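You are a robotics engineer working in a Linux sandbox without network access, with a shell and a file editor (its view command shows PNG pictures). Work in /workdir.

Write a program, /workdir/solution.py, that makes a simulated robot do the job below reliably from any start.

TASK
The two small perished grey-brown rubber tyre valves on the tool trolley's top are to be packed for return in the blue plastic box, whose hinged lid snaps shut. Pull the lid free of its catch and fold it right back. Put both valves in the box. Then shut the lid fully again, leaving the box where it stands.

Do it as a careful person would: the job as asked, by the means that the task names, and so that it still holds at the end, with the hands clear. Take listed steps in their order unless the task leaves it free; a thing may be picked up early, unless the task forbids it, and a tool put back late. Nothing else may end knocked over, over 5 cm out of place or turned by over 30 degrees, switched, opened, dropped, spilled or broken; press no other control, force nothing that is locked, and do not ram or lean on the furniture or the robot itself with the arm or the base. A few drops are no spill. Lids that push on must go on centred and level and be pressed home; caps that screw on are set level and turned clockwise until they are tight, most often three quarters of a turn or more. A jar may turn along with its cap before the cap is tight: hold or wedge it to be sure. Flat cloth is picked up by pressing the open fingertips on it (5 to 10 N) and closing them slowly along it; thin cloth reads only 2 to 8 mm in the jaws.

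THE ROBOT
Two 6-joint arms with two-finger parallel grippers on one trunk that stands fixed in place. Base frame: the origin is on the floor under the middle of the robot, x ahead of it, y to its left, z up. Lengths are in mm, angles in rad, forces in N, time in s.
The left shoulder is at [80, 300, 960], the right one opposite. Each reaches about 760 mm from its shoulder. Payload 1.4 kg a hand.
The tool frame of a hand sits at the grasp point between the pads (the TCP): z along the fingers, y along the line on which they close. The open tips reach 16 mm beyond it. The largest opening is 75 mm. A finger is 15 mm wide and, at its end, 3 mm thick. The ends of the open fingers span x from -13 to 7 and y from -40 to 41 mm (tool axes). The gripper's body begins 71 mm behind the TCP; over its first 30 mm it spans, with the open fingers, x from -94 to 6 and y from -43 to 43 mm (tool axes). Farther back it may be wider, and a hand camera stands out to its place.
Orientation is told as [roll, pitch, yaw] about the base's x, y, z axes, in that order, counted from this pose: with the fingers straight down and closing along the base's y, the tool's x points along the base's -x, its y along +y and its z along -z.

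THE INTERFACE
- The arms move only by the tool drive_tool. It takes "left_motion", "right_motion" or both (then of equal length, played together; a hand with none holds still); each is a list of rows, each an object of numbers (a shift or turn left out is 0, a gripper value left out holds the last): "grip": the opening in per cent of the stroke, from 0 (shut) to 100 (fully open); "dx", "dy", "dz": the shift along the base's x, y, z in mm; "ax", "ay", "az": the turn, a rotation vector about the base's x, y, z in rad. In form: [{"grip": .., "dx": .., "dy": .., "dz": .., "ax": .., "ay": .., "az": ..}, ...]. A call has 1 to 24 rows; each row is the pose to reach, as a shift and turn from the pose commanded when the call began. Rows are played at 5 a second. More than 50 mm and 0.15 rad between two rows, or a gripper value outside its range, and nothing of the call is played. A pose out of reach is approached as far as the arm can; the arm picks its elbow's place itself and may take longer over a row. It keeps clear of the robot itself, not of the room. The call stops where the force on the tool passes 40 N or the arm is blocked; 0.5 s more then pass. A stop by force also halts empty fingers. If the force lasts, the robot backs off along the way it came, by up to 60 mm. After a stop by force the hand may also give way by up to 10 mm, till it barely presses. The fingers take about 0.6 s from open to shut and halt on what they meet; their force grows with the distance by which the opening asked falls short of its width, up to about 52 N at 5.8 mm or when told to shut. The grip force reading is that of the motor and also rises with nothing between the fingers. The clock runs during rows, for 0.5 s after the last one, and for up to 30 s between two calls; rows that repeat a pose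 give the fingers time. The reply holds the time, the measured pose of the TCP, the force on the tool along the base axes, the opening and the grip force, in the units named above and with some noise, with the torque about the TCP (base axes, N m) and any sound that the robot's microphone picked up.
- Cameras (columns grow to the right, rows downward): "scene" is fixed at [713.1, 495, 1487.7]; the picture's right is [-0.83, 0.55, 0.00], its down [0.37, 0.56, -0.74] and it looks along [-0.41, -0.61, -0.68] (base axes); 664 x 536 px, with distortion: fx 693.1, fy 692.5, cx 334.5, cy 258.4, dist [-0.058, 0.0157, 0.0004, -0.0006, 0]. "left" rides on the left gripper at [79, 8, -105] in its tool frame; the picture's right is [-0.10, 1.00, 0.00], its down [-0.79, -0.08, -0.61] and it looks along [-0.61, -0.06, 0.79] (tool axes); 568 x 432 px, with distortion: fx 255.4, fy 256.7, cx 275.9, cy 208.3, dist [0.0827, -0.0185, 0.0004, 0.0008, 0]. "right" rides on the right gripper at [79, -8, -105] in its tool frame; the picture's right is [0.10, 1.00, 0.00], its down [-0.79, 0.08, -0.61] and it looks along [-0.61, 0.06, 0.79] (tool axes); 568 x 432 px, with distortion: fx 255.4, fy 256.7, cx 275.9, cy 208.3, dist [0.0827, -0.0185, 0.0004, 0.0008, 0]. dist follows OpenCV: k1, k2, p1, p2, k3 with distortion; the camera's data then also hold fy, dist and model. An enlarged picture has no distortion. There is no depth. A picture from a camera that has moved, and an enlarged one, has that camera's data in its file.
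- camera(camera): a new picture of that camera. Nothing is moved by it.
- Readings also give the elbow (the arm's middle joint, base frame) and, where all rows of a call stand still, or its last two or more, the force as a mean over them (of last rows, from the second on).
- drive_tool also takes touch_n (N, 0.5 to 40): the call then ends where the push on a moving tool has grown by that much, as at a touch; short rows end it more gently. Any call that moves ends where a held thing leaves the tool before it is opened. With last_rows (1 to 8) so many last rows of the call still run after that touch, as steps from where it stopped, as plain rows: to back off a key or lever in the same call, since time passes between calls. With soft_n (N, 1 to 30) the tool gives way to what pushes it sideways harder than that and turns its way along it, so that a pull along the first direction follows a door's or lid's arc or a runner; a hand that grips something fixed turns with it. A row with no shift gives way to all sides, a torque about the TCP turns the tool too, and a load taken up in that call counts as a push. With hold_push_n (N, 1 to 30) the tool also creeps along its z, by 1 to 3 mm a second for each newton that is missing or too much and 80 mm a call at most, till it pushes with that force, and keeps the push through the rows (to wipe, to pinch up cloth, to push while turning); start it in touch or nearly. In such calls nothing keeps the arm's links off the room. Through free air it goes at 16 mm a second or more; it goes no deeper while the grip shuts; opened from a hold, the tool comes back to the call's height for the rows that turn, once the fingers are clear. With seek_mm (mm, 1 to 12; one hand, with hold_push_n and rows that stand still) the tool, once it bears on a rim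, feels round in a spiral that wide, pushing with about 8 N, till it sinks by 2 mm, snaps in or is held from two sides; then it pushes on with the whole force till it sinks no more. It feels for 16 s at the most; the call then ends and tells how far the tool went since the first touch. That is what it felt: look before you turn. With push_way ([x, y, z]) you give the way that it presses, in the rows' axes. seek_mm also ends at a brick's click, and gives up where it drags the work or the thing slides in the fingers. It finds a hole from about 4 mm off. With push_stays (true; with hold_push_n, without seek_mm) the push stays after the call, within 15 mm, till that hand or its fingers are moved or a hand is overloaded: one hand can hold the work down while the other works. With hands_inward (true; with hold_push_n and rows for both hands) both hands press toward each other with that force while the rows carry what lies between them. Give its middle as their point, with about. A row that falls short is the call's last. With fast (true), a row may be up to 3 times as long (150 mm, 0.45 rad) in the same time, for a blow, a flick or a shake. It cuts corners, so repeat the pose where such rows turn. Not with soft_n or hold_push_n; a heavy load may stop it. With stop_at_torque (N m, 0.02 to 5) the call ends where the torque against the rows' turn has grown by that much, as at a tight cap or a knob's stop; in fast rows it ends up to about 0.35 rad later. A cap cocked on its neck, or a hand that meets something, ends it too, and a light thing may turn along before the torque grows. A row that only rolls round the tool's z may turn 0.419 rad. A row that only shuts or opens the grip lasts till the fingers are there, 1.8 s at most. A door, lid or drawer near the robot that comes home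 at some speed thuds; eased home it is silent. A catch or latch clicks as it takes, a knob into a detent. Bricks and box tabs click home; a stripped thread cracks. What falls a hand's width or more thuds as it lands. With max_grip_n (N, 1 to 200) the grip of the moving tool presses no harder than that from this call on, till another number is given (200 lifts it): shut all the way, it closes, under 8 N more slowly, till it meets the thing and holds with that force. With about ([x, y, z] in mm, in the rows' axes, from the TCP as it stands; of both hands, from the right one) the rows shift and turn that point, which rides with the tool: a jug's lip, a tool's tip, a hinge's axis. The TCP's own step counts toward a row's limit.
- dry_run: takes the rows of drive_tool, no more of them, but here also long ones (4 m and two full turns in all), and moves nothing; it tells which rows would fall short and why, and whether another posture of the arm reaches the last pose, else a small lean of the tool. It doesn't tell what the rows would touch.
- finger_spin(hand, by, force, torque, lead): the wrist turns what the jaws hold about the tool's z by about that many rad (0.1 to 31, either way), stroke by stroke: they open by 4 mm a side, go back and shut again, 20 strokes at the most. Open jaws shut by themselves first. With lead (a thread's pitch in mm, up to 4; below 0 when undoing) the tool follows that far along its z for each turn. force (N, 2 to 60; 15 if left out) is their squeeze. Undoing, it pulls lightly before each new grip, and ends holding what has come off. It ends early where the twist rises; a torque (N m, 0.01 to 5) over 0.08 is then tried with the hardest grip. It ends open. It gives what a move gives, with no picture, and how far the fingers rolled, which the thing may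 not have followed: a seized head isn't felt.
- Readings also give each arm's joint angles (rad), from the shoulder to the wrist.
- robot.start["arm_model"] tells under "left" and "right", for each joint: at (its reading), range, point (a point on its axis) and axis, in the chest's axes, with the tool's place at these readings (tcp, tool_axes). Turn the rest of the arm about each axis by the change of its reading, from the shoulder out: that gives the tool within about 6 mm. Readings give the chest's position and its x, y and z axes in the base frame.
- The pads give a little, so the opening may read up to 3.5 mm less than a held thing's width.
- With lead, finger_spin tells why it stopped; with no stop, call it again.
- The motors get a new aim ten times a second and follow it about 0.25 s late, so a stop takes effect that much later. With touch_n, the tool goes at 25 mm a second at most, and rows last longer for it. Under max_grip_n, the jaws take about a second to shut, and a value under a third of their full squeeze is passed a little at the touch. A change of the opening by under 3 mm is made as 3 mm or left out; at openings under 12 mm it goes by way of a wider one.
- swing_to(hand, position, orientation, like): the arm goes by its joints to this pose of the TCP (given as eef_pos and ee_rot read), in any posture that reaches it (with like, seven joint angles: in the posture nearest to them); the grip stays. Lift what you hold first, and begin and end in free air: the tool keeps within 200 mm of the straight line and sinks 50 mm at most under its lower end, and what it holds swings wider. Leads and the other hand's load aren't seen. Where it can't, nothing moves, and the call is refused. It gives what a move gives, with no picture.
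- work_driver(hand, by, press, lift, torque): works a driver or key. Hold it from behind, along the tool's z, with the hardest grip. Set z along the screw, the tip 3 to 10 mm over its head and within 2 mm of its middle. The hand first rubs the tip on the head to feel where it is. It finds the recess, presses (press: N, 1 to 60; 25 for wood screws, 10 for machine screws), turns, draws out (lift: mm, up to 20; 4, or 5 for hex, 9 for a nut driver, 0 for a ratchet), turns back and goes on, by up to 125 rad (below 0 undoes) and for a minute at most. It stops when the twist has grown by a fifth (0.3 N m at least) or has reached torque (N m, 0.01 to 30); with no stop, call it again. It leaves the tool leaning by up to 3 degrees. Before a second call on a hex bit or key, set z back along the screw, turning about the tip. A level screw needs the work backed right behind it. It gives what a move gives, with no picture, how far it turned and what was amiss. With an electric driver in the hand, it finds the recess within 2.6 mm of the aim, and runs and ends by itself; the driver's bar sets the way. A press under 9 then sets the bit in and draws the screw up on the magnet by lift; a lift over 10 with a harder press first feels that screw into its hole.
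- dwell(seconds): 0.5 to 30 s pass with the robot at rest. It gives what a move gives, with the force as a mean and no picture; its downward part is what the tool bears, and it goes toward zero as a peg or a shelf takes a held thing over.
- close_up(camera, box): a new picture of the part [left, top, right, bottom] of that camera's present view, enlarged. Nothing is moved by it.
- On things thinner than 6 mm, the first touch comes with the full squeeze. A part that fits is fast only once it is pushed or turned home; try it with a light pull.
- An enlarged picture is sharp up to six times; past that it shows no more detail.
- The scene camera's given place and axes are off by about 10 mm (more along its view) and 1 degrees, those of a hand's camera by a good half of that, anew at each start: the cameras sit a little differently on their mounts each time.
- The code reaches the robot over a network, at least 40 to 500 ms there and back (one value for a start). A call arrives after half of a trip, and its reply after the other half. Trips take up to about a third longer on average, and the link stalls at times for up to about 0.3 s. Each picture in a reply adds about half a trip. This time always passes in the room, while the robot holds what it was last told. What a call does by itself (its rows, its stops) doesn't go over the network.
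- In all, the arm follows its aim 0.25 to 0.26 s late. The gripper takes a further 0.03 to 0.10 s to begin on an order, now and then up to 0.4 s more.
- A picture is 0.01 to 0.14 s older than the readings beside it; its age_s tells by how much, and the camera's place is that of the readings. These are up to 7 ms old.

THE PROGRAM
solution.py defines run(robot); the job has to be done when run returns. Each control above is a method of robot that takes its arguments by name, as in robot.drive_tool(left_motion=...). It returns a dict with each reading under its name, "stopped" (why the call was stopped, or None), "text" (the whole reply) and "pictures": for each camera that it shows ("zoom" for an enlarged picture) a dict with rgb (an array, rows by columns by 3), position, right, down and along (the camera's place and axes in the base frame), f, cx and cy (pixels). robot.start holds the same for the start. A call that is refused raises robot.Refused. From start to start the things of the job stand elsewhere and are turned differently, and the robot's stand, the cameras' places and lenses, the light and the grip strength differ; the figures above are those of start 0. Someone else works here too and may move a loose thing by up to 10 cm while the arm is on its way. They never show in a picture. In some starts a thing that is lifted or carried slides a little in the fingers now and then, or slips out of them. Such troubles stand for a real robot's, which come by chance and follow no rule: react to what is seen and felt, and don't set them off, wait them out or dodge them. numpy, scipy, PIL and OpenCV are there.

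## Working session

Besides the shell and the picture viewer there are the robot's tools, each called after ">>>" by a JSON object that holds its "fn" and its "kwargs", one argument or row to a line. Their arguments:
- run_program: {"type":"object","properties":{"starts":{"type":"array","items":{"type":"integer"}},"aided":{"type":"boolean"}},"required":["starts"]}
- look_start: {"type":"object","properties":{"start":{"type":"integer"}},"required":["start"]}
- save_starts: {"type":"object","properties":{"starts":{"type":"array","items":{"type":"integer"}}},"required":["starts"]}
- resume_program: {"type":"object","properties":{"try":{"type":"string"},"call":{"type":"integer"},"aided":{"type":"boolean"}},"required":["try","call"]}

Start 0 reads:
clock: 0.0
left_eef_pos: [397.3, 302.9, 885.3]
left_ee_rot: [0.009, -0.002, 0.0]
left_wrist_force: [-0.7, 0.0, -0.1]
left_torque: [0.01, 0.0, 0.0]
left_finger_gap: 75.0
left_gripper_force: 0.0
left_joint angles: [-0.003, 0.466, 0.0, 1.627, 1.045, 1.58, -0.003]
left_elbow: [199.0, 301.3, 1196.1]
right_eef_pos: [397.5, -299.6, 884.4]
right_ee_rot: [-0.009, -0.002, 0.011]
right_wrist_force: [-0.5, 0.4, 0.3]
right_torque: [-0.01, 0.01, 0.0]
right_finger_gap: 75.0
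right_gripper_force: 0.0
right_joint angles: [0.005, 0.468, 0.0, 1.628, 1.042, 1.58, -0.005]
right_elbow: [199.0, -299.0, 1196.1]
chest position: [-0.1, 0.1, 960.1]
chest axes: [[1.0, 0.0, 0.0], [0.0, 1.0, 0.0], [0.0, 0.0, 1.0]]
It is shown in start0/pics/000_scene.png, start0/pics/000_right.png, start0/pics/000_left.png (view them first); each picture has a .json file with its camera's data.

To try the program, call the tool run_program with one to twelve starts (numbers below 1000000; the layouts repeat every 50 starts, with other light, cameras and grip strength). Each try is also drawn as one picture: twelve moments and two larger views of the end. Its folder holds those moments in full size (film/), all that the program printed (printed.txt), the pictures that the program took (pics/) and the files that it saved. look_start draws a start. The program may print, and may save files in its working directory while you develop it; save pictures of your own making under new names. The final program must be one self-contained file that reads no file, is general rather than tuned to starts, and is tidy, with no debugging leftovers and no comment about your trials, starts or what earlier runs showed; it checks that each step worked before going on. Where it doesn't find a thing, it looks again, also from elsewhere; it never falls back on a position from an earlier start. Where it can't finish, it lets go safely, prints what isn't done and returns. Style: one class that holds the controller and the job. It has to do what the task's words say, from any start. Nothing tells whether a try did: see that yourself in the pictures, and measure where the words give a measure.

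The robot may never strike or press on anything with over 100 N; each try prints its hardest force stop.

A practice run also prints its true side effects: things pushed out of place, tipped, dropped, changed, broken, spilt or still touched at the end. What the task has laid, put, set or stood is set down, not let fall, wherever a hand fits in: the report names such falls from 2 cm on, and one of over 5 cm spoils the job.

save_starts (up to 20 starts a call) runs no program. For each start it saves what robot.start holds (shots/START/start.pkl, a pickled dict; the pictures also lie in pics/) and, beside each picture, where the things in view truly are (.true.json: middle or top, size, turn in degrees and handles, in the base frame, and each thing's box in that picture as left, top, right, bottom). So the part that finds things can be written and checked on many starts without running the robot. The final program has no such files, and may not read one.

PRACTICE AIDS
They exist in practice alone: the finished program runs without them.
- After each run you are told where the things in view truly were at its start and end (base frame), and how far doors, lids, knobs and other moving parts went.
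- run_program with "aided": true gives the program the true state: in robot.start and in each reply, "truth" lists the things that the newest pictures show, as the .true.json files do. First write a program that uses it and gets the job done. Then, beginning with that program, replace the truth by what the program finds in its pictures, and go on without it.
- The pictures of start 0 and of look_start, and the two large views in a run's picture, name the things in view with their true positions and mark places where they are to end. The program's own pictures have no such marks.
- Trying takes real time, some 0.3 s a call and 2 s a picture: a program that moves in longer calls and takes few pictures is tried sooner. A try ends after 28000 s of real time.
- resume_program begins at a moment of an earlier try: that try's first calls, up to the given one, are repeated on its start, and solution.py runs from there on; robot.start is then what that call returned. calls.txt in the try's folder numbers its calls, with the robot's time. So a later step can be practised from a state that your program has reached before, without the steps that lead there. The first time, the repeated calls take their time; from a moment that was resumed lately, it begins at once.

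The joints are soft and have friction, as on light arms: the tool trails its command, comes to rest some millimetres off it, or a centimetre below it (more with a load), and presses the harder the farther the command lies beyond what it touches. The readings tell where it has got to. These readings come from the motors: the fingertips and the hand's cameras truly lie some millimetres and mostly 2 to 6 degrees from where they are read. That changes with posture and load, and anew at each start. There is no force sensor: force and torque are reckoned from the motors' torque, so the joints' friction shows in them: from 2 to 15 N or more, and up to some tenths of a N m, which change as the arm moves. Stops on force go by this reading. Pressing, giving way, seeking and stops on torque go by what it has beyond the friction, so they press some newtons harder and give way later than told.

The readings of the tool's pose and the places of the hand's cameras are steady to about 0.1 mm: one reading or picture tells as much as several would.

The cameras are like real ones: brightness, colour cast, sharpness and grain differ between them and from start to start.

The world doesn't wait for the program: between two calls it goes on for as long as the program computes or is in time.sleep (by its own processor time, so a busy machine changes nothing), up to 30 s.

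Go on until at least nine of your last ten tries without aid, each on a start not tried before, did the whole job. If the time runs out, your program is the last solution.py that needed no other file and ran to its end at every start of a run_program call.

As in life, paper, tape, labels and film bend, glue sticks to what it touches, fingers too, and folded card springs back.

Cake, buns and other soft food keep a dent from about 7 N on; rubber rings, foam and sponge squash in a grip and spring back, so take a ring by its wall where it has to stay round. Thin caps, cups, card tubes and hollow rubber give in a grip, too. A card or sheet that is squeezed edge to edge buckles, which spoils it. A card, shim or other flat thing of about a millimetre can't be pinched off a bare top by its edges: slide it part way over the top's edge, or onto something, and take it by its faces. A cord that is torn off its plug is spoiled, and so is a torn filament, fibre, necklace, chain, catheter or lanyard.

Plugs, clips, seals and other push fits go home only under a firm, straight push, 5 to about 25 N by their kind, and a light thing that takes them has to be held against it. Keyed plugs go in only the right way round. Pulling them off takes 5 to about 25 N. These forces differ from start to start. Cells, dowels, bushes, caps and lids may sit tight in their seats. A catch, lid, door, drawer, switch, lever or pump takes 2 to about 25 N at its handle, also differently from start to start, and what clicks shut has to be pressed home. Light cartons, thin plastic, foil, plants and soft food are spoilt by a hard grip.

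```bash
cd /workdir; ls -laR . | head -50; for f in start0/pics/*.json; do echo $f; cat $f; echo; done; nproc; free -g; python3 -c "import cv2, numpy, scipy; print(cv2.__version__, numpy.__version__, scipy.__version__)"; pip list 2>/dev/null
```

```text
.:
total 16
drwxr-xr-x  4 agent agent 4096 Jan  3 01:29 .
drwxr-xr-x 22 root  root  4096 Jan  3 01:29 ..
drwxr-xr-x  2 agent agent 4096 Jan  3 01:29 pics
drwxr-xr-x  3 agent agent 4096 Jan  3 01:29 start0

./pics:
total 8
drwxr-xr-x 2 agent agent 4096 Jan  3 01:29 .
drwxr-xr-x 4 agent agent 4096 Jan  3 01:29 ..

./start0:
total 12
drwxr-xr-x 3 agent agent 4096 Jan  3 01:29 .
drwxr-xr-x 4 agent agent 4096 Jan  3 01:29 ..
drwxr-xr-x 2 agent agent 4096 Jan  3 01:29 pics

./start0/pics:
total 1112
drwxr-xr-x 2 agent agent   4096 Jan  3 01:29 .
drwxr-xr-x 3 agent agent   4096 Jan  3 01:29 ..
-rw-r--r-- 1 agent agent    273 Jan  1  1970 000_left.json
-rw-r--r-- 1 agent agent 319613 Jan  1  1970 000_left.png
-rw-r--r-- 1 agent agent    275 Jan  1  1970 000_right.json
-rw-r--r-- 1 agent agent 288987 Jan  1  1970 000_right.png
-rw-r--r-- 1 agent agent    274 Jan  1  1970 000_scene.json
-rw-r--r-- 1 agent agent 502984 Jan  1  1970 000_scene.png
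start0/pics/000_left.json
{"position": [318.1, 310.3, 989.7], "right": [0.0967, 0.9953, 0.009], "down": [0.7855, -0.0818, 0.6134], "along": [0.6113, -0.0523, -0.7897], "f": 255.4, "cx": 275.9, "cy": 208.3, "fy": 256.7, "dist": [0.0827, -0.0185, 0.0004, 0.0008, 0], "model": "radial", "age_s": 0.083}
start0/pics/000_right.json
{"position": [318.4, -307.8, 988.2], "right": [-0.1089, 0.9941, -0.0069], "down": [0.7843, 0.0902, 0.6137], "along": [0.6107, 0.0614, -0.7895], "f": 255.4, "cx": 275.9, "cy": 208.3, "fy": 256.7, "dist": [0.0827, -0.0185, 0.0004, 0.0008, 0], "model": "radial", "age_s": 0.098}
start0/pics/000_scene.json
{"position": [713.1, 495.0, 1487.7], "right": [-0.8342, 0.5515, 0.0], "down": [0.3727, 0.5637, -0.7371], "along": [-0.4065, -0.6149, -0.6758], "f": 693.1, "cx": 334.5, "cy": 258.4, "fy": 692.5, "dist": [-0.058, 0.0157, 0.0004, -0.0006, 0], "model": "radial", "age_s": 0.106}
2
               total        used        free      shared  buff/cache   available
Mem:               3           0           3           0           0           3
Swap:              0           0           0
4.12.0 2.3.5 1.16.1
```

View /workdir/start0/pics/000_scene.png

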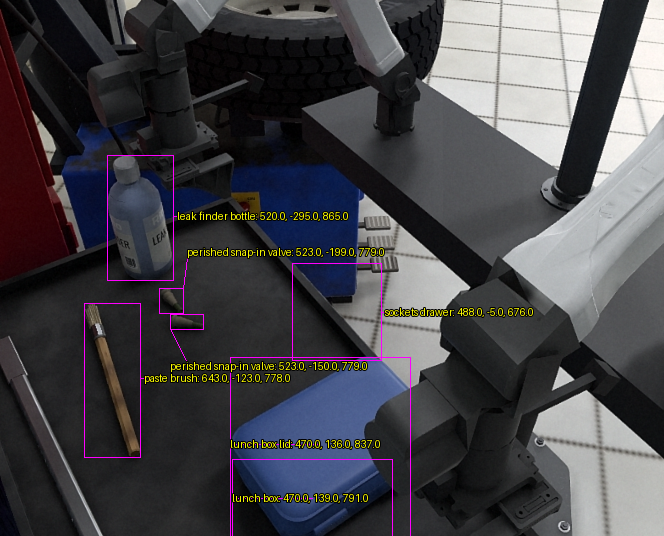

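View /workdir/start0/pics/000_right.png

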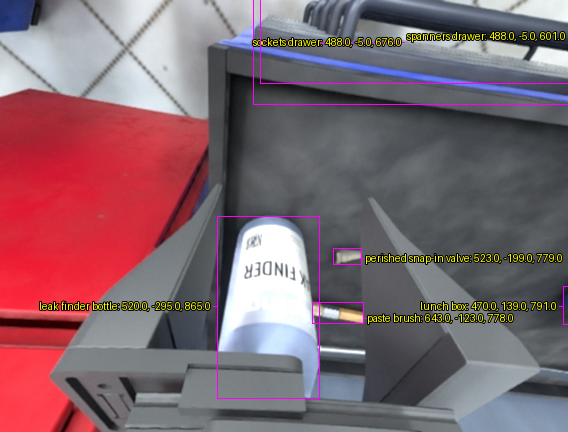

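View /workdir/start0/pics/000_left.png

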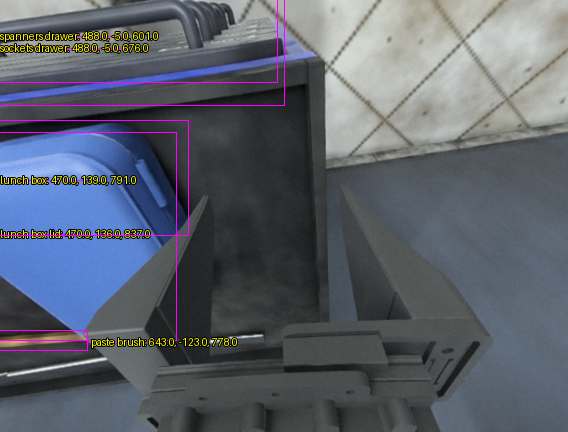

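>>> {"fn": "save_starts", "kwargs": {
  "starts": [0,1,2,3,4,5,6,7,8,9,10,11,12,13,14,15,16,17,18,19]
}}

```text
shots/0: start.pkl, pics/000_scene.true.json, pics/000_right.true.json, pics/000_left.true.json
shots/1: start.pkl, pics/000_scene.true.json, pics/000_right.true.json, pics/000_left.true.json
shots/2: start.pkl, pics/000_scene.true.json, pics/000_right.true.json, pics/000_left.true.json
shots/3: start.pkl, pics/000_scene.true.json, pics/000_right.true.json, pics/000_left.true.json
shots/4: start.pkl, pics/000_scene.true.json, pics/000_right.true.json, pics/000_left.true.json
shots/5: start.pkl, pics/000_scene.true.json, pics/000_right.true.json, pics/000_left.true.json
shots/6: start.pkl, pics/000_scene.true.json, pics/000_right.true.json, pics/000_left.true.json
shots/7: start.pkl, pics/000_scene.true.json, pics/000_right.true.json, pics/000_left.true.json
shots/8: start.pkl, pics/000_scene.true.json, pics/000_right.true.json, pics/000_left.true.json
shots/9: start.pkl, pics/000_scene.true.json, pics/000_right.true.json, pics/000_left.true.json
shots/10: start.pkl, pics/000_scene.true.json, pics/000_right.true.json, pics/000_left.true.json
shots/11: start.pkl, pics/000_scene.true.json, pics/000_right.true.json, pics/000_left.true.json
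shots/12: start.pkl, pics/000_scene.true.json, pics/000_right.true.json, pics/000_left.true.json
shots/13: start.pkl, pics/000_scene.true.json, pics/000_right.true.json, pics/000_left.true.json
shots/14: start.pkl, pics/000_scene.true.json, pics/000_right.true.json, pics/000_left.true.json
shots/15: start.pkl, pics/000_scene.true.json, pics/000_right.true.json, pics/000_left.true.json
shots/16: start.pkl, pics/000_scene.true.json, pics/000_right.true.json, pics/000_left.true.json
shots/17: start.pkl, pics/000_scene.true.json, pics/000_right.true.json, pics/000_left.true.json
shots/18: start.pkl, pics/000_scene.true.json, pics/000_right.true.json, pics/000_left.true.json
shots/19: start.pkl, pics/000_scene.true.json, pics/000_right.true.json, pics/000_left.true.json
```

>>> {"fn": "look_start", "kwargs": {
  "start": 1
}}

```text
clock: 0.0
left_eef_pos: [398.0, 301.5, 884.4]
left_ee_rot: [0.005, -0.004, -0.003]
left_wrist_force: [1.3, 0.3, -0.5]
left_torque: [-0.01, 0.01, 0.01]
left_finger_gap: 74.9
left_gripper_force: 0.1
left_joint angles: [-0.002, 0.466, 0.0, 1.628, 1.042, 1.576, -0.005]
left_elbow: [199.0, 300.0, 1196.0]
right_eef_pos: [396.2, -299.0, 884.1]
right_ee_rot: [-0.007, 0.004, 0.011]
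right_wrist_force: [0.1, 0.1, 0.1]
right_torque: [0.0, 0.0, -0.01]
right_finger_gap: 74.9
right_gripper_force: 0.0
right_joint angles: [0.007, 0.468, 0.0, 1.628, 1.047, 1.578, -0.003]
right_elbow: [199.0, -299.0, 1196.0]
chest position: [-0.0, 0.2, 960.1]
chest axes: [[1.0, 0.0, 0.0], [0.0, 1.0, 0.0], [0.0, 0.0, 1.0]]
pictures: runs/002_start1/pics/000_scene.png, runs/002_start1/pics/000_right.png, runs/002_start1/pics/000_left.png
```

```bash
cd /workdir; ls shots/0 shots/0/pics; cat shots/0/pics/000_scene.true.json; echo; cat shots/0/pics/000_left.true.json; echo; python3 -c "
import pickle
d=pickle.load(open('shots/0/start.pkl','rb'))
for k,v in d.items():
    if k=='pictures':
        for c,p in v.items():
            print(c,{a:(b if a!='rgb' else b.shape) for a,b in p.items()})
    else: print(k,repr(v))
"
```

```text
shots/0:
pics
start.pkl

shots/0/pics:
000_left.json
000_left.png
000_left.true.json
000_right.json
000_right.png
000_right.true.json
000_scene.json
000_scene.png
000_scene.true.json
{"time_s": 0.0, "things": [{"name": "lunch box lid", "centre": [470.0, 136.0, 837.0], "handles": [[473.0, 67.0, 820.0]], "moves": "turns", "axis": [-1.0, -0.04, 0.0], "pivot": [467.0, 210.0, 814.0], "now": -0.0, "shut_open": [0.0, 105.0], "box": [230, 357, 410, 536]}, {"name": "perished snap-in valve", "centre": [523.0, -150.0, 779.0], "size": [18.0, 44.0, 18.0], "yaw": -133.0, "tilt": 0, "foot_top_z": [770.0, 788.0], "box": [170, 314, 203, 329]}, {"name": "perished snap-in valve", "centre": [523.0, -199.0, 779.0], "size": [18.0, 44.0, 18.0], "yaw": -172.0, "tilt": 0, "foot_top_z": [770.0, 788.0], "box": [159, 288, 183, 313]}, {"name": "leak finder bottle", "centre": [520.0, -295.0, 865.0], "size": [72.0, 72.0, 190.0], "yaw": -110.0, "tilt": 0, "foot_top_z": [770.0, 960.0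], "box": [107, 155, 173, 280]}, {"name": "lunch box", "centre": [470.0, 139.0, 791.0], "size": [210.0, 138.0, 43.0], "yaw": 2.0, "tilt": 0, "foot_top_z": [770.0, 813.0], "box": [232, 459, 392, 541]}, {"name": "paste brush", "centre": [643.0, -123.0, 778.0], "size": [255.0, 17.0, 18.0], "yaw": -98.0, "tilt": 18, "foot_top_z": [765.0, 790.0], "box": [84, 303, 140, 457]}, {"name": "sockets drawer", "centre": [488.0, -5.0, 676.0], "handles": [[304.0, -5.0, 697.0]], "moves": "slides", "axis": [-1.0, 0.0, 0.0], "now": 0.0, "shut_open": [0.0, 349.0], "box": [292, 263, 381, 360]}, {"name": "spanners drawer", "centre": [488.0, -5.0, 601.0], "handles": [[304.0, -5.0, 622.0]], "moves": "slides", "axis": [-1.0, 0.0, 0.0], "now": 0.0, "shut_open": [0.0, 349.0]}]}
{"time_s": 0.0, "things": [{"name": "lunch box lid", "centre": [470.0, 136.0, 837.0], "handles": [[473.0, 67.0, 820.0]], "moves": "turns", "axis": [-1.0, -0.04, 0.0], "pivot": [467.0, 210.0, 814.0], "now": -0.0, "shut_open": [0.0, 105.0], "box": [-25, 132, 176, 340]}, {"name": "perished snap-in valve", "centre": [523.0, -150.0, 779.0], "size": [18.0, 44.0, 18.0], "yaw": -133.0, "tilt": 0, "foot_top_z": [770.0, 788.0]}, {"name": "perished snap-in valve", "centre": [523.0, -199.0, 779.0], "size": [18.0, 44.0, 18.0], "yaw": -172.0, "tilt": 0, "foot_top_z": [770.0, 788.0]}, {"name": "leak finder bottle", "centre": [520.0, -295.0, 865.0], "size": [72.0, 72.0, 190.0], "yaw": -110.0, "tilt": 0, "foot_top_z": [770.0, 960.0]}, {"name": "lunch box", "centre": [470.0, 139.0, 791.0], "size": [210.0, 138.0, 43.0], "yaw": 2.0, "tilt": 0, "foot_top_z": [770.0, 813.0], "box": [-23, 120, 188, 235]}, {"name": "paste brush", "centre": [643.0, -123.0, 778.0], "size": [255.0, 17.0, 18.0], "yaw": -98.0, "tilt": 18, "foot_top_z": [765.0, 790.0],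 "box": [-25, 330, 87, 350]}, {"name": "sockets drawer", "centre": [488.0, -5.0, 676.0], "handles": [[304.0, -5.0, 697.0]], "moves": "slides", "axis": [-1.0, 0.0, 0.0], "now": 0.0, "shut_open": [0.0, 349.0], "box": [-27, -10, 284, 105]}, {"name": "spanners drawer", "centre": [488.0, -5.0, 601.0], "handles": [[304.0, -5.0, 622.0]], "moves": "slides", "axis": [-1.0, 0.0, 0.0], "now": 0.0, "shut_open": [0.0, 349.0], "box": [-27, -8, 277, 82]}]}
stopped None
text 'clock: 0.0\nleft_eef_pos: [397.3, 302.9, 885.3]\nleft_ee_rot: [0.009, -0.002, 0.0]\nleft_wrist_force: [-0.7, 0.0, -0.1]\nleft_torque: [0.01, 0.0, 0.0]\nleft_finger_gap: 75.0\nleft_gripper_force: 0.0\nleft_joint angles: [-0.003, 0.466, 0.0, 1.627, 1.045, 1.58, -0.003]\nleft_elbow: [199.0, 301.3, 1196.1]\nright_eef_pos: [397.5, -299.6, 884.4]\nright_ee_rot: [-0.009, -0.002, 0.011]\nright_wrist_force: [-0.5, 0.4, 0.3]\nright_torque: [-0.01, 0.01, 0.0]\nright_finger_gap: 75.0\nright_gripper_force: 0.0\nright_joint angles: [0.005, 0.468, 0.0, 1.628, 1.042, 1.58, -0.005]\nright_elbow: [199.0, -299.0, 1196.1]\nchest position: [-0.1, 0.1, 960.1]\nchest axes: [[1.0, 0.0, 0.0], [0.0, 1.0, 0.0], [0.0, 0.0, 1.0]]'
clock 0.0
left_eef_pos [397.3, 302.9, 885.3]
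left_ee_rot [0.009, -0.002, 0.0]
left_wrist_force [-0.7, 0.0, -0.1]
left_torque [0.01, 0.0, 0.0]
left_finger_gap 75.0
left_gripper_force 0.0
left_joint angles [-0.003, 0.466, 0.0, 1.627, 1.045, 1.58, -0.003]
left_elbow [199.0, 301.3, 1196.1]
right_eef_pos [397.5, -299.6, 884.4]
right_ee_rot [-0.009, -0.002, 0.011]
right_wrist_force [-0.5, 0.4, 0.3]
right_torque [-0.01, 0.01, 0.0]
right_finger_gap 75.0
right_gripper_force 0.0
right_joint angles [0.005, 0.468, 0.0, 1.628, 1.042, 1.58, -0.005]
right_elbow [199.0, -299.0, 1196.1]
chest position [-0.1, 0.1, 960.1]
chest axes [[1.0, 0.0, 0.0], [0.0, 1.0, 0.0], [0.0, 0.0, 1.0]]
scene {'position': array([ 713.1,  495. , 1487.7]), 'right': array([-0.8342,  0.5515,  0.    ]), 'down': array([ 0.3727,  0.5637, -0.7371]), 'along': array([-0.4065, -0.6149, -0.6758]), 'f': 693.1, 'cx': 334.5, 'cy': 258.4, 'fy': 692.5, 'dist': array([-0.058 ,  0.0157,  0.0004, -0.0006,  0.    ]), 'model': 'radial', 'age_s': 0.106, 'rgb': (536, 664, 3)}
right {'position': array([ 318.4, -307.8,  988.2]), 'right': array([-0.1089,  0.9941, -0.0069]), 'down': array([0.7843, 0.0902, 0.6137]), 'along': array([ 0.6107,  0.0614, -0.7895]), 'f': 255.4, 'cx': 275.9, 'cy': 208.3, 'fy': 256.7, 'dist': array([ 0.0827, -0.0185,  0.0004,  0.0008,  0.    ]), 'model': 'radial', 'age_s': 0.098, 'rgb': (432, 568, 3)}
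left {'position': array([318.1, 310.3, 989.7]), 'right': array([0.0967, 0.9953, 0.009 ]), 'down': array([ 0.7855, -0.0818,  0.6134]), 'along': array([ 0.6113, -0.0523, -0.7897]), 'f': 255.4, 'cx': 275.9, 'cy': 208.3, 'fy': 256.7, 'dist': array([ 0.0827, -0.0185,  0.0004,  0.0008,  0.    ]), 'model': 'radial', 'age_s': 0.083, 'rgb': (432, 568, 3)}
arm_model {'left': {'at': [-0.00384, 0.46618, 0.0, 1.62717, 1.0458, 1.57882, -0.00401], 'range': [[-2.58309, 3.01942], [-1.53589, 2.05949], [0.0, 0.0], [0.03491, 3.05433], [-1.53589, 1.53589], [0.03491, 3.10669], [-2.05949, 2.05949]], 'point': [[60.0, 300.0, -40.9], [80.0, 300.1, 0.0], [80.0, 300.1, 0.0], [198.6, 300.5, 235.8], [440.9, 301.4, 165.6], [480.6, 301.6, 91.7], [441.2, 301.7, 56.3]], 'axis': [[0.0, 0.0, -1.0], [-0.0038, 1.0, 0.0], [0.0, 0.0, 0.0], [-0.0038, 1.0, 0.0], [-0.0038, 1.0, 0.0], [1.0, 0.0038, 0.0026], [-0.0026, -0.008, 1.0]], 'slides': [False, False, False, False, False, False, False], 'tcp': [397.5, 302.8, -74.8], 'tool_axes': [[-1.0, 0.0002, -0.0026], [0.0002, 1.0, 0.008], [0.0026, 0.008, -1.0]]}, 'right': {'at': [0.00541, 0.46757, 0.0, 1.62892, 1.04249, 1.57865, -0.00454], 'range': [[-2.58309, 3.01942], [-1.53589, 2.05949], [0.0, 0.0], [0.03491, 3.05433], [-1.53589, 1.53589], [0.03491, 3.10669], [-2.05949, 2.05949]], 'point': [[60.0, -300.0, -40.9], [80.0, -299.9, 0.0], [80.0, -299.9, 0.0], [199.0, -299.2, 235.7], [441.0, -297.9, 164.6], [480.7, -297.7, 90.7], [441.3, -298.2, 55.3]], 'axis': [[0.0, 0.0, 1.0], [-0.0055, 1.0, 0.0], [0.0, 0.0, 0.0], [-0.0055, 1.0, 0.0], [-0.0055, 1.0, 0.0], [-1.0, -0.0055, -0.0025], [0.0026, -0.0079, -1.0]], 'slides': [False, False, False, False, False, False, False], 'tcp': [397.6, -299.7, -75.8], 'tool_axes': [[-0.9999, -0.0101, -0.0025], [-0.0101, 0.9999, -0.0079], [0.0026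, -0.0079, -1.0]]}}
```

```bash
cd /workdir; mkdir -p tmp; cat > tmp/mont.py <<'E'
import cv2, numpy as np, sys
def montage(files, cols, scale, out, labels=None):
    ims=[]
    for i,f in enumerate(files):
        im=cv2.imread(f) if isinstance(f,str) else f.copy()
        im=cv2.resize(im,None,fx=scale,fy=scale,interpolation=cv2.INTER_AREA if scale<1 else cv2.INTER_CUBIC)
        if labels: cv2.putText(im,str(labels[i]),(5,20),cv2.FONT_HERSHEY_SIMPLEX,0.6,(0,255,255),2)
        ims.append(im)
    h=max(i.shape[0] for i in ims); w=max(i.shape[1] for i in ims)
    rows=(len(ims)+cols-1)//cols
    M=np.zeros((rows*h,cols*w,3),np.uint8)
    for k,im in enumerate(ims):
        r,c=divmod(k,cols); M[r*h:r*h+im.shape[0],c*w:c*w+im.shape[1]]=im
    cv2.imwrite(out,M)
if __name__=='__main__':
    out=sys.argv[1]; cols=int(sys.argv[2]); sc=float(sys.argv[3]); fs=sys.argv[4:]
    montage(fs,cols,sc,out,[f.replace('/pics','')[-26:] for f in fs])
E
python3 tmp/mont.py tmp/m0.png 3 0.8 $(for i in 0 1 2 3 4 5 6 7 8; do echo shots/$i/pics/000_scene.png; done)
python3 tmp/mont.py tmp/m1.png 3 0.8 $(for i in 9 10 11 12 13 14 15 16 17; do echo shots/$i/pics/000_scene.png; done)
```

```text
(no output)
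```

View /workdir/tmp/m0.png

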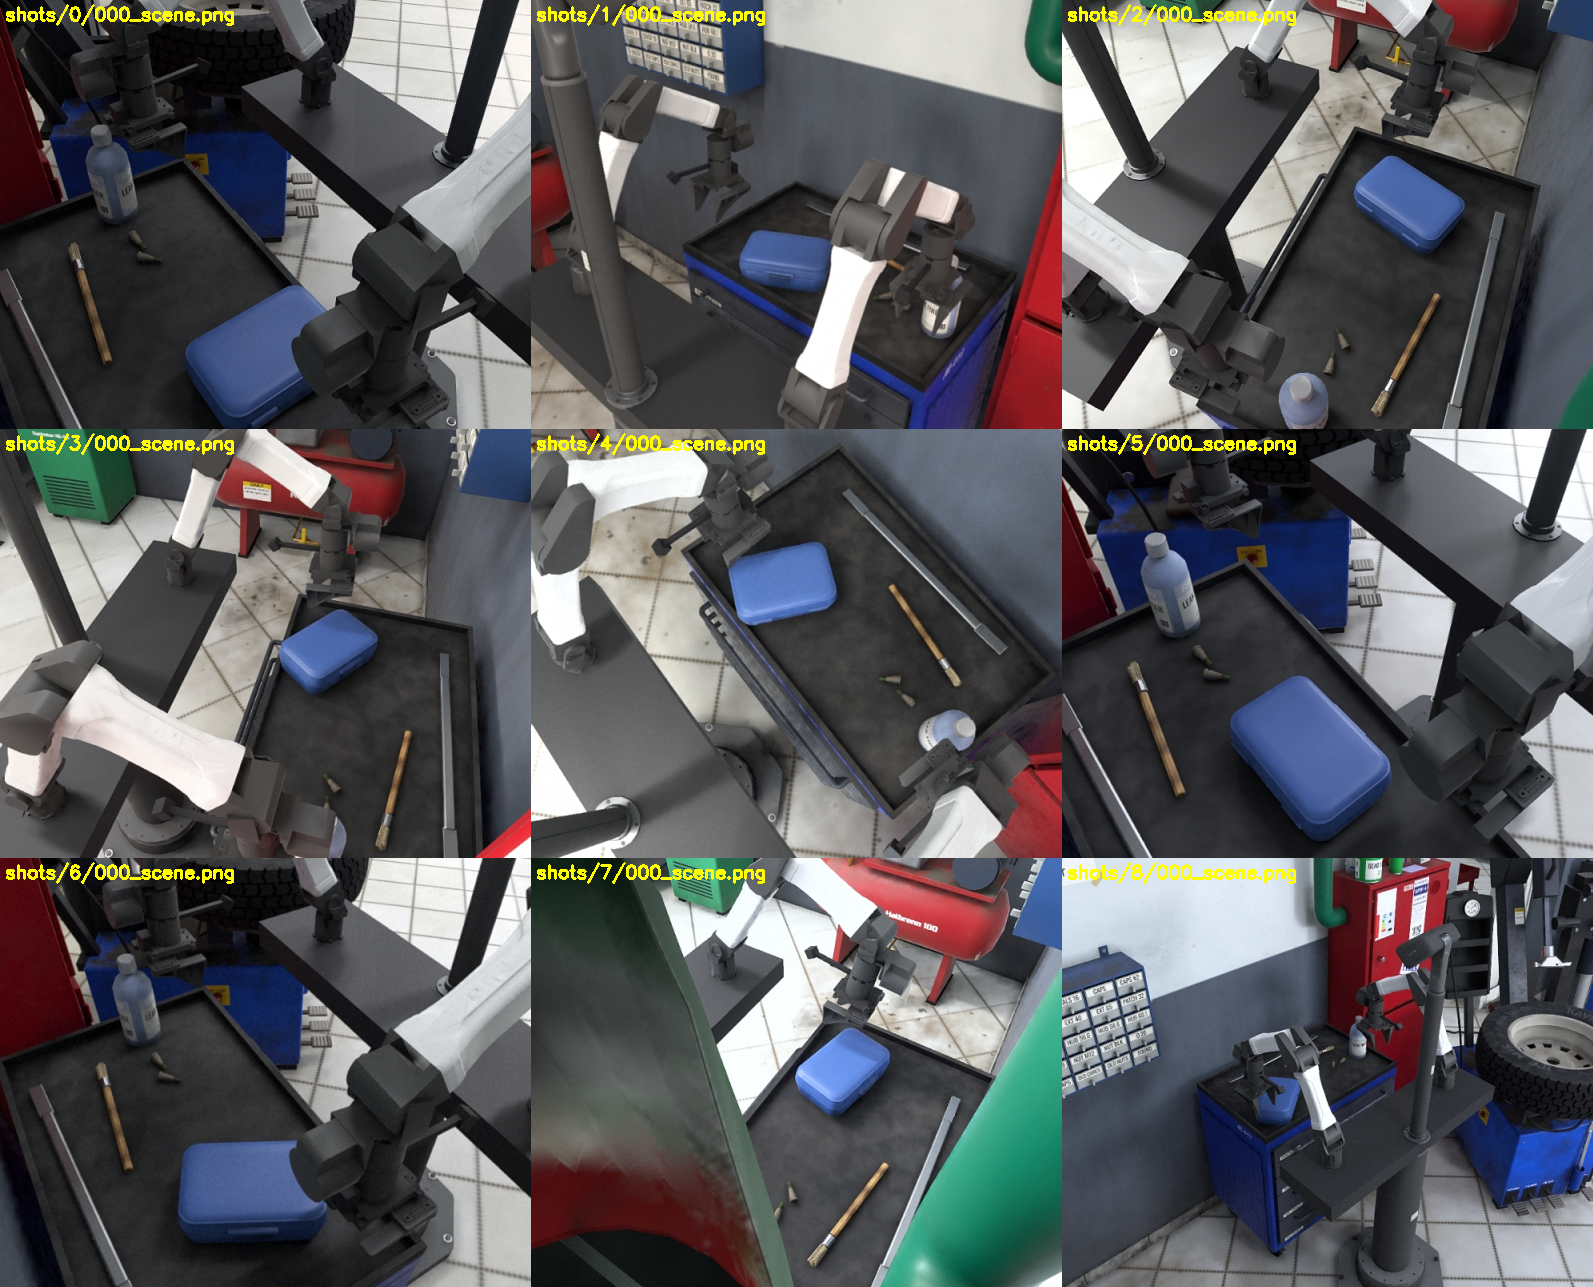

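View /workdir/tmp/m1.png

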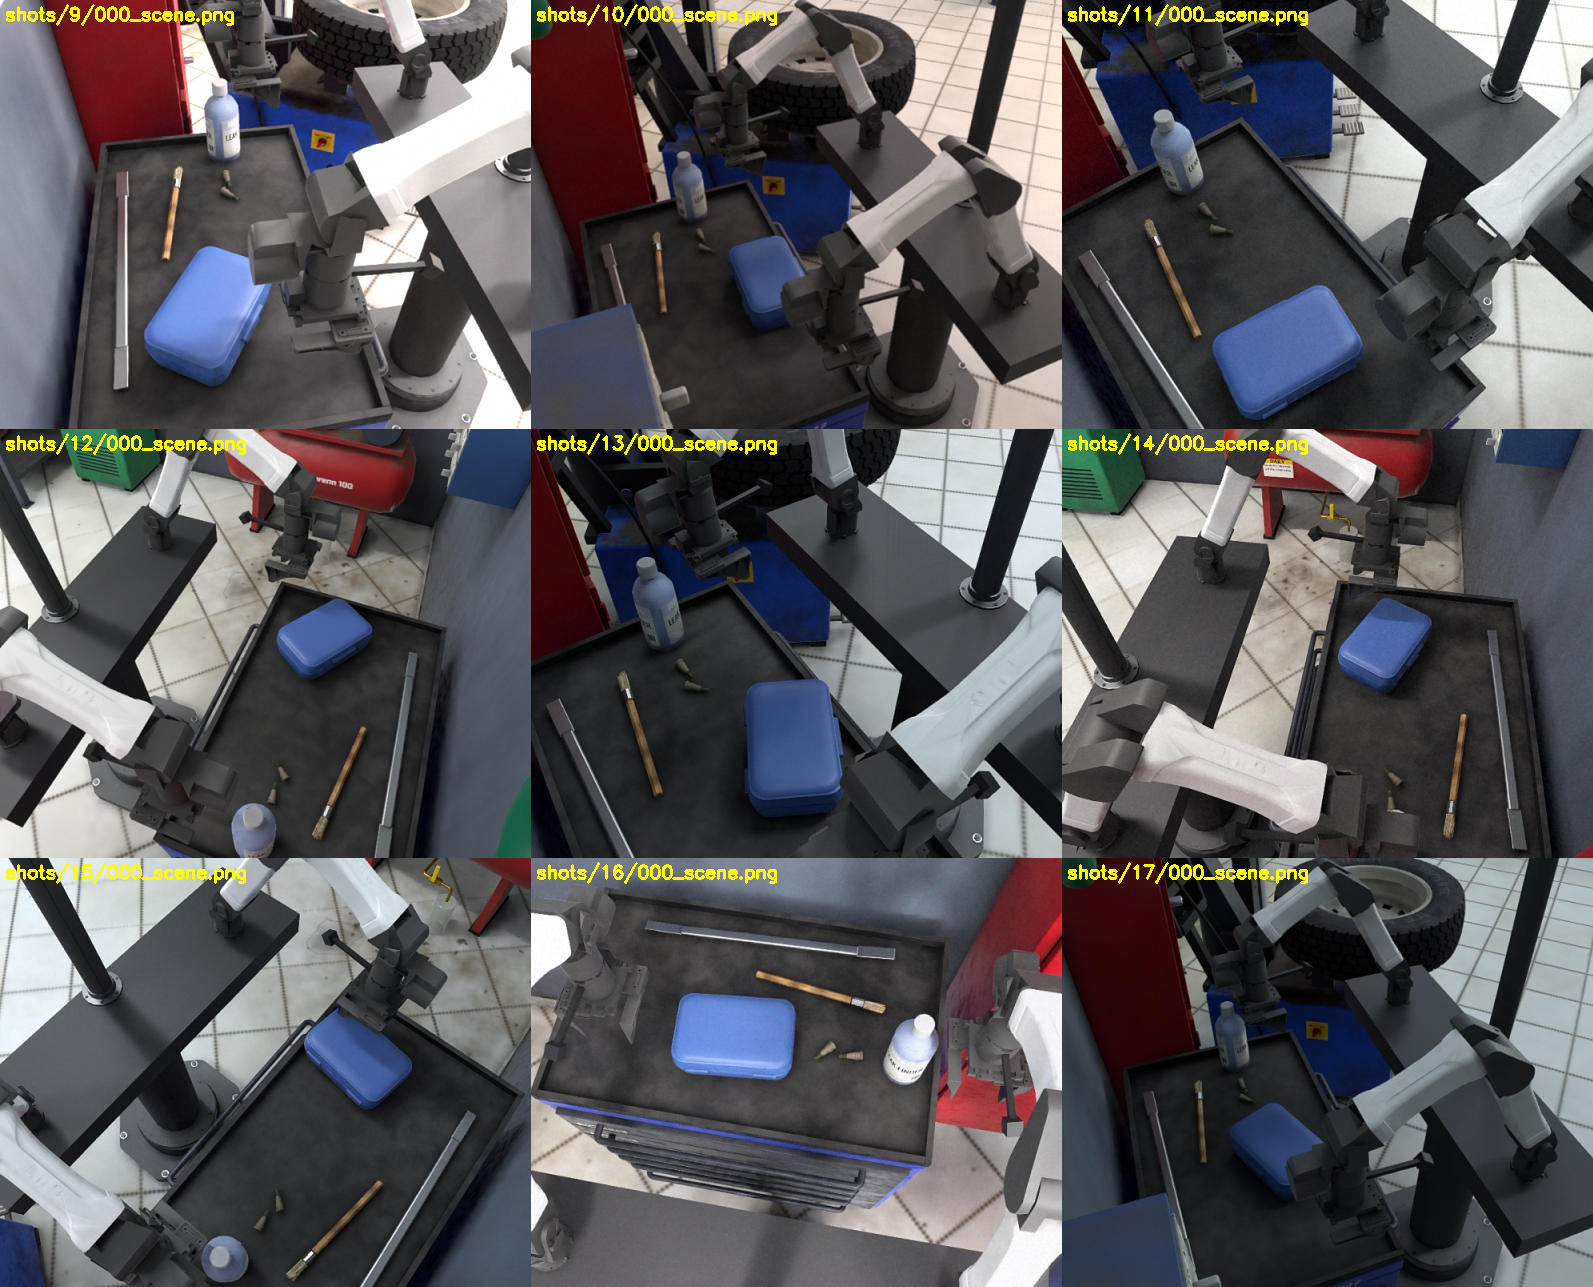

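>>> {"fn": "save_starts", "kwargs": {
  "starts": [20,21,22,23,24,25,26,27,28,29]
}}

```text
shots/20: start.pkl, pics/000_scene.true.json, pics/000_right.true.json, pics/000_left.true.json
shots/21: start.pkl, pics/000_scene.true.json, pics/000_right.true.json, pics/000_left.true.json
shots/22: start.pkl, pics/000_scene.true.json, pics/000_right.true.json, pics/000_left.true.json
shots/23: start.pkl, pics/000_scene.true.json, pics/000_right.true.json, pics/000_left.true.json
shots/24: start.pkl, pics/000_scene.true.json, pics/000_right.true.json, pics/000_left.true.json
shots/25: start.pkl, pics/000_scene.true.json, pics/000_right.true.json, pics/000_left.true.json
shots/26: start.pkl, pics/000_scene.true.json, pics/000_right.true.json, pics/000_left.true.json
shots/27: start.pkl, pics/000_scene.true.json, pics/000_right.true.json, pics/000_left.true.json
shots/28: start.pkl, pics/000_scene.true.json, pics/000_right.true.json, pics/000_left.true.json
shots/29: start.pkl, pics/000_scene.true.json, pics/000_right.true.json, pics/000_left.true.json
```

```bash
cd /workdir; cat > tmp/tab.py <<'E'
import json,pickle,numpy as np,glob,os
for s in sorted(int(os.path.basename(p)) for p in glob.glob('shots/*')):
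    T={}
    for c in ['scene','left','right']:
        for t in json.load(open(f'shots/{s}/pics/000_{c}.true.json'))['things']:
            T.setdefault(t['name'],{})[tuple(t['centre'])]=t
    d=pickle.load(open(f'shots/{s}/start.pkl','rb'))
    b=list(T['lunch box'].values())[0]; l=list(T['lunch box lid'].values())[0]
    h=np.array(l['handles'][0]); p=np.array(l['pivot']); c=np.array(b['centre'])
    fd=np.degrees(np.arctan2(*(h-p)[[1,0]]))
    print(s,'box',b['centre'],b['size'],'yaw',b['yaw'],'front dir %.0f'%fd,'h-p %.0f %.0f'%(np.hypot(*(h-p)[:2]),(h-p)[2]),'pz',p[2],l['shut_open'],'|',[(v['centre'],v['yaw']) for v in T.get('perished snap-in valve',{}).values()],'bottle',[v['centre'] for v in T.get('leak finder bottle',{}).values()], 'drawer',[ (v['centre'],v['axis']) for v in T.get('sockets drawer',{}).values()], [k for k in T if k not in('lunch box','lunch box lid','perished snap-in valve','leak finder bottle','sockets drawer','spanners drawer','paste brush')])
E
python3 tmp/tab.py
```

```text
0 box [470.0, 139.0, 791.0] [210.0, 138.0, 43.0] yaw 2.0 front dir -88 h-p 143 6 pz 814.0 [0.0, 105.0] | [([523.0, -150.0, 779.0], -133.0), ([523.0, -199.0, 779.0], -172.0)] bottle [[520.0, -295.0, 865.0]] drawer [([488.0, -5.0, 676.0], [-1.0, 0.0, 0.0])] []
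1 box [454.0, 84.0, 791.0] [210.0, 138.0, 43.0] yaw -63.0 front dir -153 h-p 143 6 pz 814.0 [0.0, 105.0] | [([523.0, -150.0, 779.0], -133.0), ([523.0, -199.0, 779.0], -172.0)] bottle [[520.0, -295.0, 865.0]] drawer [([488.0, -5.0, 676.0], [-1.0, 0.0, 0.0])] ['fire hose nozzle']
2 box [491.0, 165.0, 791.0] [210.0, 138.0, 43.0] yaw 161.0 front dir 71 h-p 143 6 pz 814.0 [0.0, 105.0] | [([473.0, -150.0, 779.0], -133.0), ([473.0, -199.0, 779.0], -172.0)] bottle [[470.0, -295.0, 865.0]] drawer [([438.0, -5.0, 676.0], [-1.0, 0.0, 0.0])] ['long tyre lever']
3 box [459.0, 206.0, 791.0] [210.0, 138.0, 43.0] yaw 53.0 front dir -36 h-p 143 6 pz 814.0 [0.0, 105.0] | [([523.0, -100.0, 779.0], -133.0), ([523.0, -149.0, 779.0], -172.0)] bottle [[520.0, -245.0, 865.0]] drawer [([488.0, 45.0, 676.0], [-1.0, 0.0, 0.0])] ['long tyre lever']
4 box [470.0, 191.0, 791.0] [210.0, 138.0, 43.0] yaw 155.0 front dir 65 h-p 142 6 pz 814.0 [0.0, 105.0] | [([523.0, -100.0, 779.0], -133.0), ([523.0, -149.0, 779.0], -172.0)] bottle [[520.0, -245.0, 865.0]] drawer [([488.0, 45.0, 676.0], [-1.0, 0.0, 0.0])] ['fire hose nozzle', 'long tyre lever']
5 box [543.0, 117.0, 791.0] [210.0, 138.0, 43.0] yaw -87.0 front dir -177 h-p 143 6 pz 814.0 [0.0, 105.0] | [([573.0, -100.0, 779.0], -133.0), ([573.0, -149.0, 779.0], -172.0)] bottle [[570.0, -245.0, 865.0]] drawer [([538.0, 45.0, 676.0], [-1.0, 0.0, 0.0])] []
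6 box [517.0, 154.0, 791.0] [210.0, 138.0, 43.0] yaw 151.0 front dir 61 h-p 143 6 pz 814.0 [0.0, 105.0] | [([523.0, -150.0, 779.0], -133.0), ([523.0, -199.0, 779.0], -172.0)] bottle [[520.0, -295.0, 865.0]] drawer [([488.0, -5.0, 676.0], [-1.0, 0.0, 0.0])] []
7 box [475.0, 206.0, 791.0] [210.0, 138.0, 43.0] yaw 78.0 front dir -12 h-p 142 6 pz 814.0 [0.0, 105.0] | [([523.0, -100.0, 779.0], -133.0), ([523.0, -149.0, 779.0], -172.0)] bottle [[520.0, -245.0, 865.0]] drawer [([488.0, 45.0, 676.0], [-1.0, 0.0, 0.0])] ['long tyre lever']
8 box [472.0, 192.0, 791.0] [210.0, 138.0, 43.0] yaw 128.0 front dir 38 h-p 143 6 pz 814.0 [0.0, 105.0] | [([523.0, -150.0, 779.0], -133.0), ([523.0, -199.0, 779.0], -172.0)] bottle [[520.0, -295.0, 865.0]] drawer [([488.0, -5.0, 676.0], [-1.0, 0.0, 0.0])] ['fire hose nozzle']
9 box [585.0, 200.0, 791.0] [210.0, 138.0, 43.0] yaw -122.0 front dir 148 h-p 143 6 pz 814.0 [0.0, 105.0] | [([523.0, -100.0, 779.0], -133.0), ([523.0, -149.0, 779.0], -172.0)] bottle [[520.0, -245.0, 865.0]] drawer [([488.0, 45.0, 676.0], [-1.0, 0.0, 0.0])] ['long tyre lever']
10 box [477.0, 30.0, 791.0] [210.0, 138.0, 43.0] yaw -91.0 front dir 178 h-p 143 6 pz 814.0 [0.0, 105.0] | [([573.0, -150.0, 779.0], -133.0), ([573.0, -199.0, 779.0], -172.0)] bottle [[570.0, -295.0, 865.0]] drawer [([538.0, -5.0, 676.0], [-1.0, 0.0, 0.0])] []
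11 box [610.0, 172.0, 791.0] [210.0, 138.0, 43.0] yaw -8.0 front dir -97 h-p 142 6 pz 814.0 [0.0, 105.0] | [([573.0, -100.0, 779.0], -133.0), ([573.0, -149.0, 779.0], -172.0)] bottle [[570.0, -245.0, 865.0]] drawer [([538.0, 45.0, 676.0], [-1.0, 0.0, 0.0])] []
12 box [563.0, 186.0, 791.0] [210.0, 138.0, 43.0] yaw 55.0 front dir -35 h-p 142 6 pz 814.0 [0.0, 105.0] | [([573.0, -150.0, 779.0], -133.0), ([573.0, -199.0, 779.0], -172.0)] bottle [[570.0, -295.0, 865.0]] drawer [([538.0, -5.0, 676.0], [-1.0, 0.0, 0.0])] []
13 box [403.0, 54.0, 791.0] [210.0, 138.0, 43.0] yaw -118.0 front dir 153 h-p 143 6 pz 814.0 [0.0, 105.0] | [([473.0, -150.0, 779.0], -133.0), ([473.0, -199.0, 779.0], -172.0)] bottle [[470.0, -295.0, 865.0]] drawer [([438.0, -5.0, 676.0], [-1.0, 0.0, 0.0])] ['long tyre lever']
14 box [484.0, 193.0, 791.0] [210.0, 138.0, 43.0] yaw 64.0 front dir -26 h-p 143 6 pz 814.0 [0.0, 105.0] | [([523.0, -100.0, 779.0], -133.0), ([523.0, -149.0, 779.0], -172.0)] bottle [[520.0, -245.0, 865.0]] drawer [([488.0, 45.0, 676.0], [-1.0, 0.0, 0.0])] ['long tyre lever']
15 box [470.0, 234.0, 791.0] [210.0, 138.0, 43.0] yaw 171.0 front dir 81 h-p 143 6 pz 814.0 [0.0, 105.0] | [([523.0, -100.0, 779.0], -133.0), ([523.0, -149.0, 779.0], -172.0)] bottle [[520.0, -245.0, 865.0]] drawer [([488.0, 45.0, 676.0], [-1.0, 0.0, 0.0])] ['long tyre lever']
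16 box [460.0, 110.0, 791.0] [210.0, 138.0, 43.0] yaw 95.0 front dir 6 h-p 144 6 pz 814.0 [0.0, 105.0] | [([473.0, -50.0, 779.0], -133.0), ([473.0, -99.0, 779.0], -172.0)] bottle [[470.0, -195.0, 865.0]] drawer [([438.0, 95.0, 676.0], [-1.0, 0.0, 0.0])] ['long tyre lever', 'fire hose door', 'valves drawer']
17 box [498.0, 49.0, 791.0] [210.0, 138.0, 43.0] yaw 112.0 front dir 22 h-p 144 6 pz 814.0 [0.0, 105.0] | [([523.0, -150.0, 779.0], -133.0), ([523.0, -199.0, 779.0], -172.0)] bottle [[520.0, -295.0, 865.0]] drawer [([488.0, -5.0, 676.0], [-1.0, 0.0, 0.0])] []
18 box [468.0, 127.0, 791.0] [210.0, 138.0, 43.0] yaw -161.0 front dir 109 h-p 143 6 pz 814.0 [0.0, 105.0] | [([523.0, -150.0, 779.0], -133.0), ([523.0, -199.0, 779.0], -172.0)] bottle [[520.0, -295.0, 865.0]] drawer [([488.0, -5.0, 676.0], [-1.0, 0.0, 0.0])] []
19 box [444.0, 74.0, 791.0] [210.0, 138.0, 43.0] yaw -107.0 front dir 163 h-p 143 6 pz 814.0 [0.0, 105.0] | [([523.0, -100.0, 779.0], -133.0), ([523.0, -149.0, 779.0], -172.0)] bottle [[520.0, -245.0, 865.0]] drawer [([488.0, 45.0, 676.0], [-1.0, 0.0, 0.0])] ['long tyre lever']
20 box [515.0, 19.0, 791.0] [210.0, 138.0, 43.0] yaw 98.0 front dir 8 h-p 143 6 pz 814.0 [0.0, 105.0] | [([573.0, -150.0, 779.0], -133.0), ([573.0, -199.0, 779.0], -172.0)] bottle [[570.0, -295.0, 865.0]] drawer [([538.0, -5.0, 676.0], [-1.0, 0.0, 0.0])] []
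21 box [504.0, 229.0, 791.0] [210.0, 138.0, 43.0] yaw 0.0 front dir -90 h-p 143 6 pz 814.0 [0.0, 105.0] | [([523.0, -100.0, 779.0], -133.0), ([523.0, -149.0, 779.0], -172.0)] bottle [[520.0, -245.0, 865.0]] drawer [([488.0, 45.0, 676.0], [-1.0, 0.0, 0.0])] ['long tyre lever']
22 box [479.0, 278.0, 791.0] [210.0, 138.0, 43.0] yaw -45.0 front dir -135 h-p 143 6 pz 814.0 [0.0, 105.0] | [([473.0, -50.0, 779.0], -133.0), ([473.0, -99.0, 779.0], -172.0)] bottle [[470.0, -195.0, 865.0]] drawer [([438.0, 95.0, 676.0], [-1.0, 0.0, 0.0])] ['long tyre lever', 'fire hose door', 'valves drawer']
23 box [520.0, 241.0, 791.0] [210.0, 138.0, 43.0] yaw 124.0 front dir 34 h-p 143 6 pz 814.0 [0.0, 105.0] | [([523.0, -100.0, 779.0], -133.0), ([523.0, -149.0, 779.0], -172.0)] bottle [[520.0, -245.0, 865.0]] drawer [([488.0, 45.0, 676.0], [-1.0, 0.0, 0.0])] ['long tyre lever']
24 box [527.0, 235.0, 791.0] [210.0, 138.0, 43.0] yaw -10.0 front dir -100 h-p 143 6 pz 814.0 [0.0, 105.0] | [([473.0, -50.0, 779.0], -133.0), ([473.0, -99.0, 779.0], -172.0)] bottle [[470.0, -195.0, 865.0]] drawer [([438.0, 95.0, 676.0], [-1.0, 0.0, 0.0])] ['long tyre lever', 'fire hose door']
25 box [461.0, 170.0, 791.0] [210.0, 138.0, 43.0] yaw -20.0 front dir -110 h-p 143 6 pz 814.0 [0.0, 105.0] | [([473.0, -100.0, 779.0], -133.0), ([473.0, -149.0, 779.0], -172.0)] bottle [[470.0, -245.0, 865.0]] drawer [([438.0, 45.0, 676.0], [-1.0, 0.0, 0.0])] ['fire hose nozzle', 'long tyre lever']
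26 box [444.0, 197.0, 791.0] [210.0, 138.0, 43.0] yaw -112.0 front dir 158 h-p 143 6 pz 814.0 [0.0, 105.0] | [([473.0, -50.0, 779.0], -133.0), ([473.0, -99.0, 779.0], -172.0)] bottle [[470.0, -195.0, 865.0]] drawer [([438.0, 95.0, 676.0], [-1.0, 0.0, 0.0])] ['long tyre lever', 'fire hose door', 'valves drawer']
27 box [608.0, 145.0, 791.0] [210.0, 138.0, 43.0] yaw -91.0 front dir 179 h-p 143 6 pz 814.0 [0.0, 105.0] | [([573.0, -150.0, 779.0], -133.0), ([573.0, -199.0, 779.0], -172.0)] bottle [[570.0, -295.0, 865.0]] drawer [([538.0, -5.0, 676.0], [-1.0, 0.0, 0.0])] ['fire hose nozzle']
28 box [525.0, 117.0, 791.0] [210.0, 138.0, 43.0] yaw 5.0 front dir -84 h-p 144 6 pz 814.0 [0.0, 105.0] | [([473.0, -150.0, 779.0], -133.0), ([473.0, -199.0, 779.0], -172.0)] bottle [[470.0, -295.0, 865.0]] drawer [([438.0, -5.0, 676.0], [-1.0, 0.0, 0.0])] ['long tyre lever']
29 box [623.0, 205.0, 791.0] [210.0, 138.0, 43.0] yaw 48.0 front dir -42 h-p 143 6 pz 814.0 [0.0, 105.0] | [([573.0, -100.0, 779.0], -133.0), ([573.0, -149.0, 779.0], -172.0)] bottle [[570.0, -245.0, 865.0]] drawer [([538.0, 45.0, 676.0], [-1.0, 0.0, 0.0])] []
```

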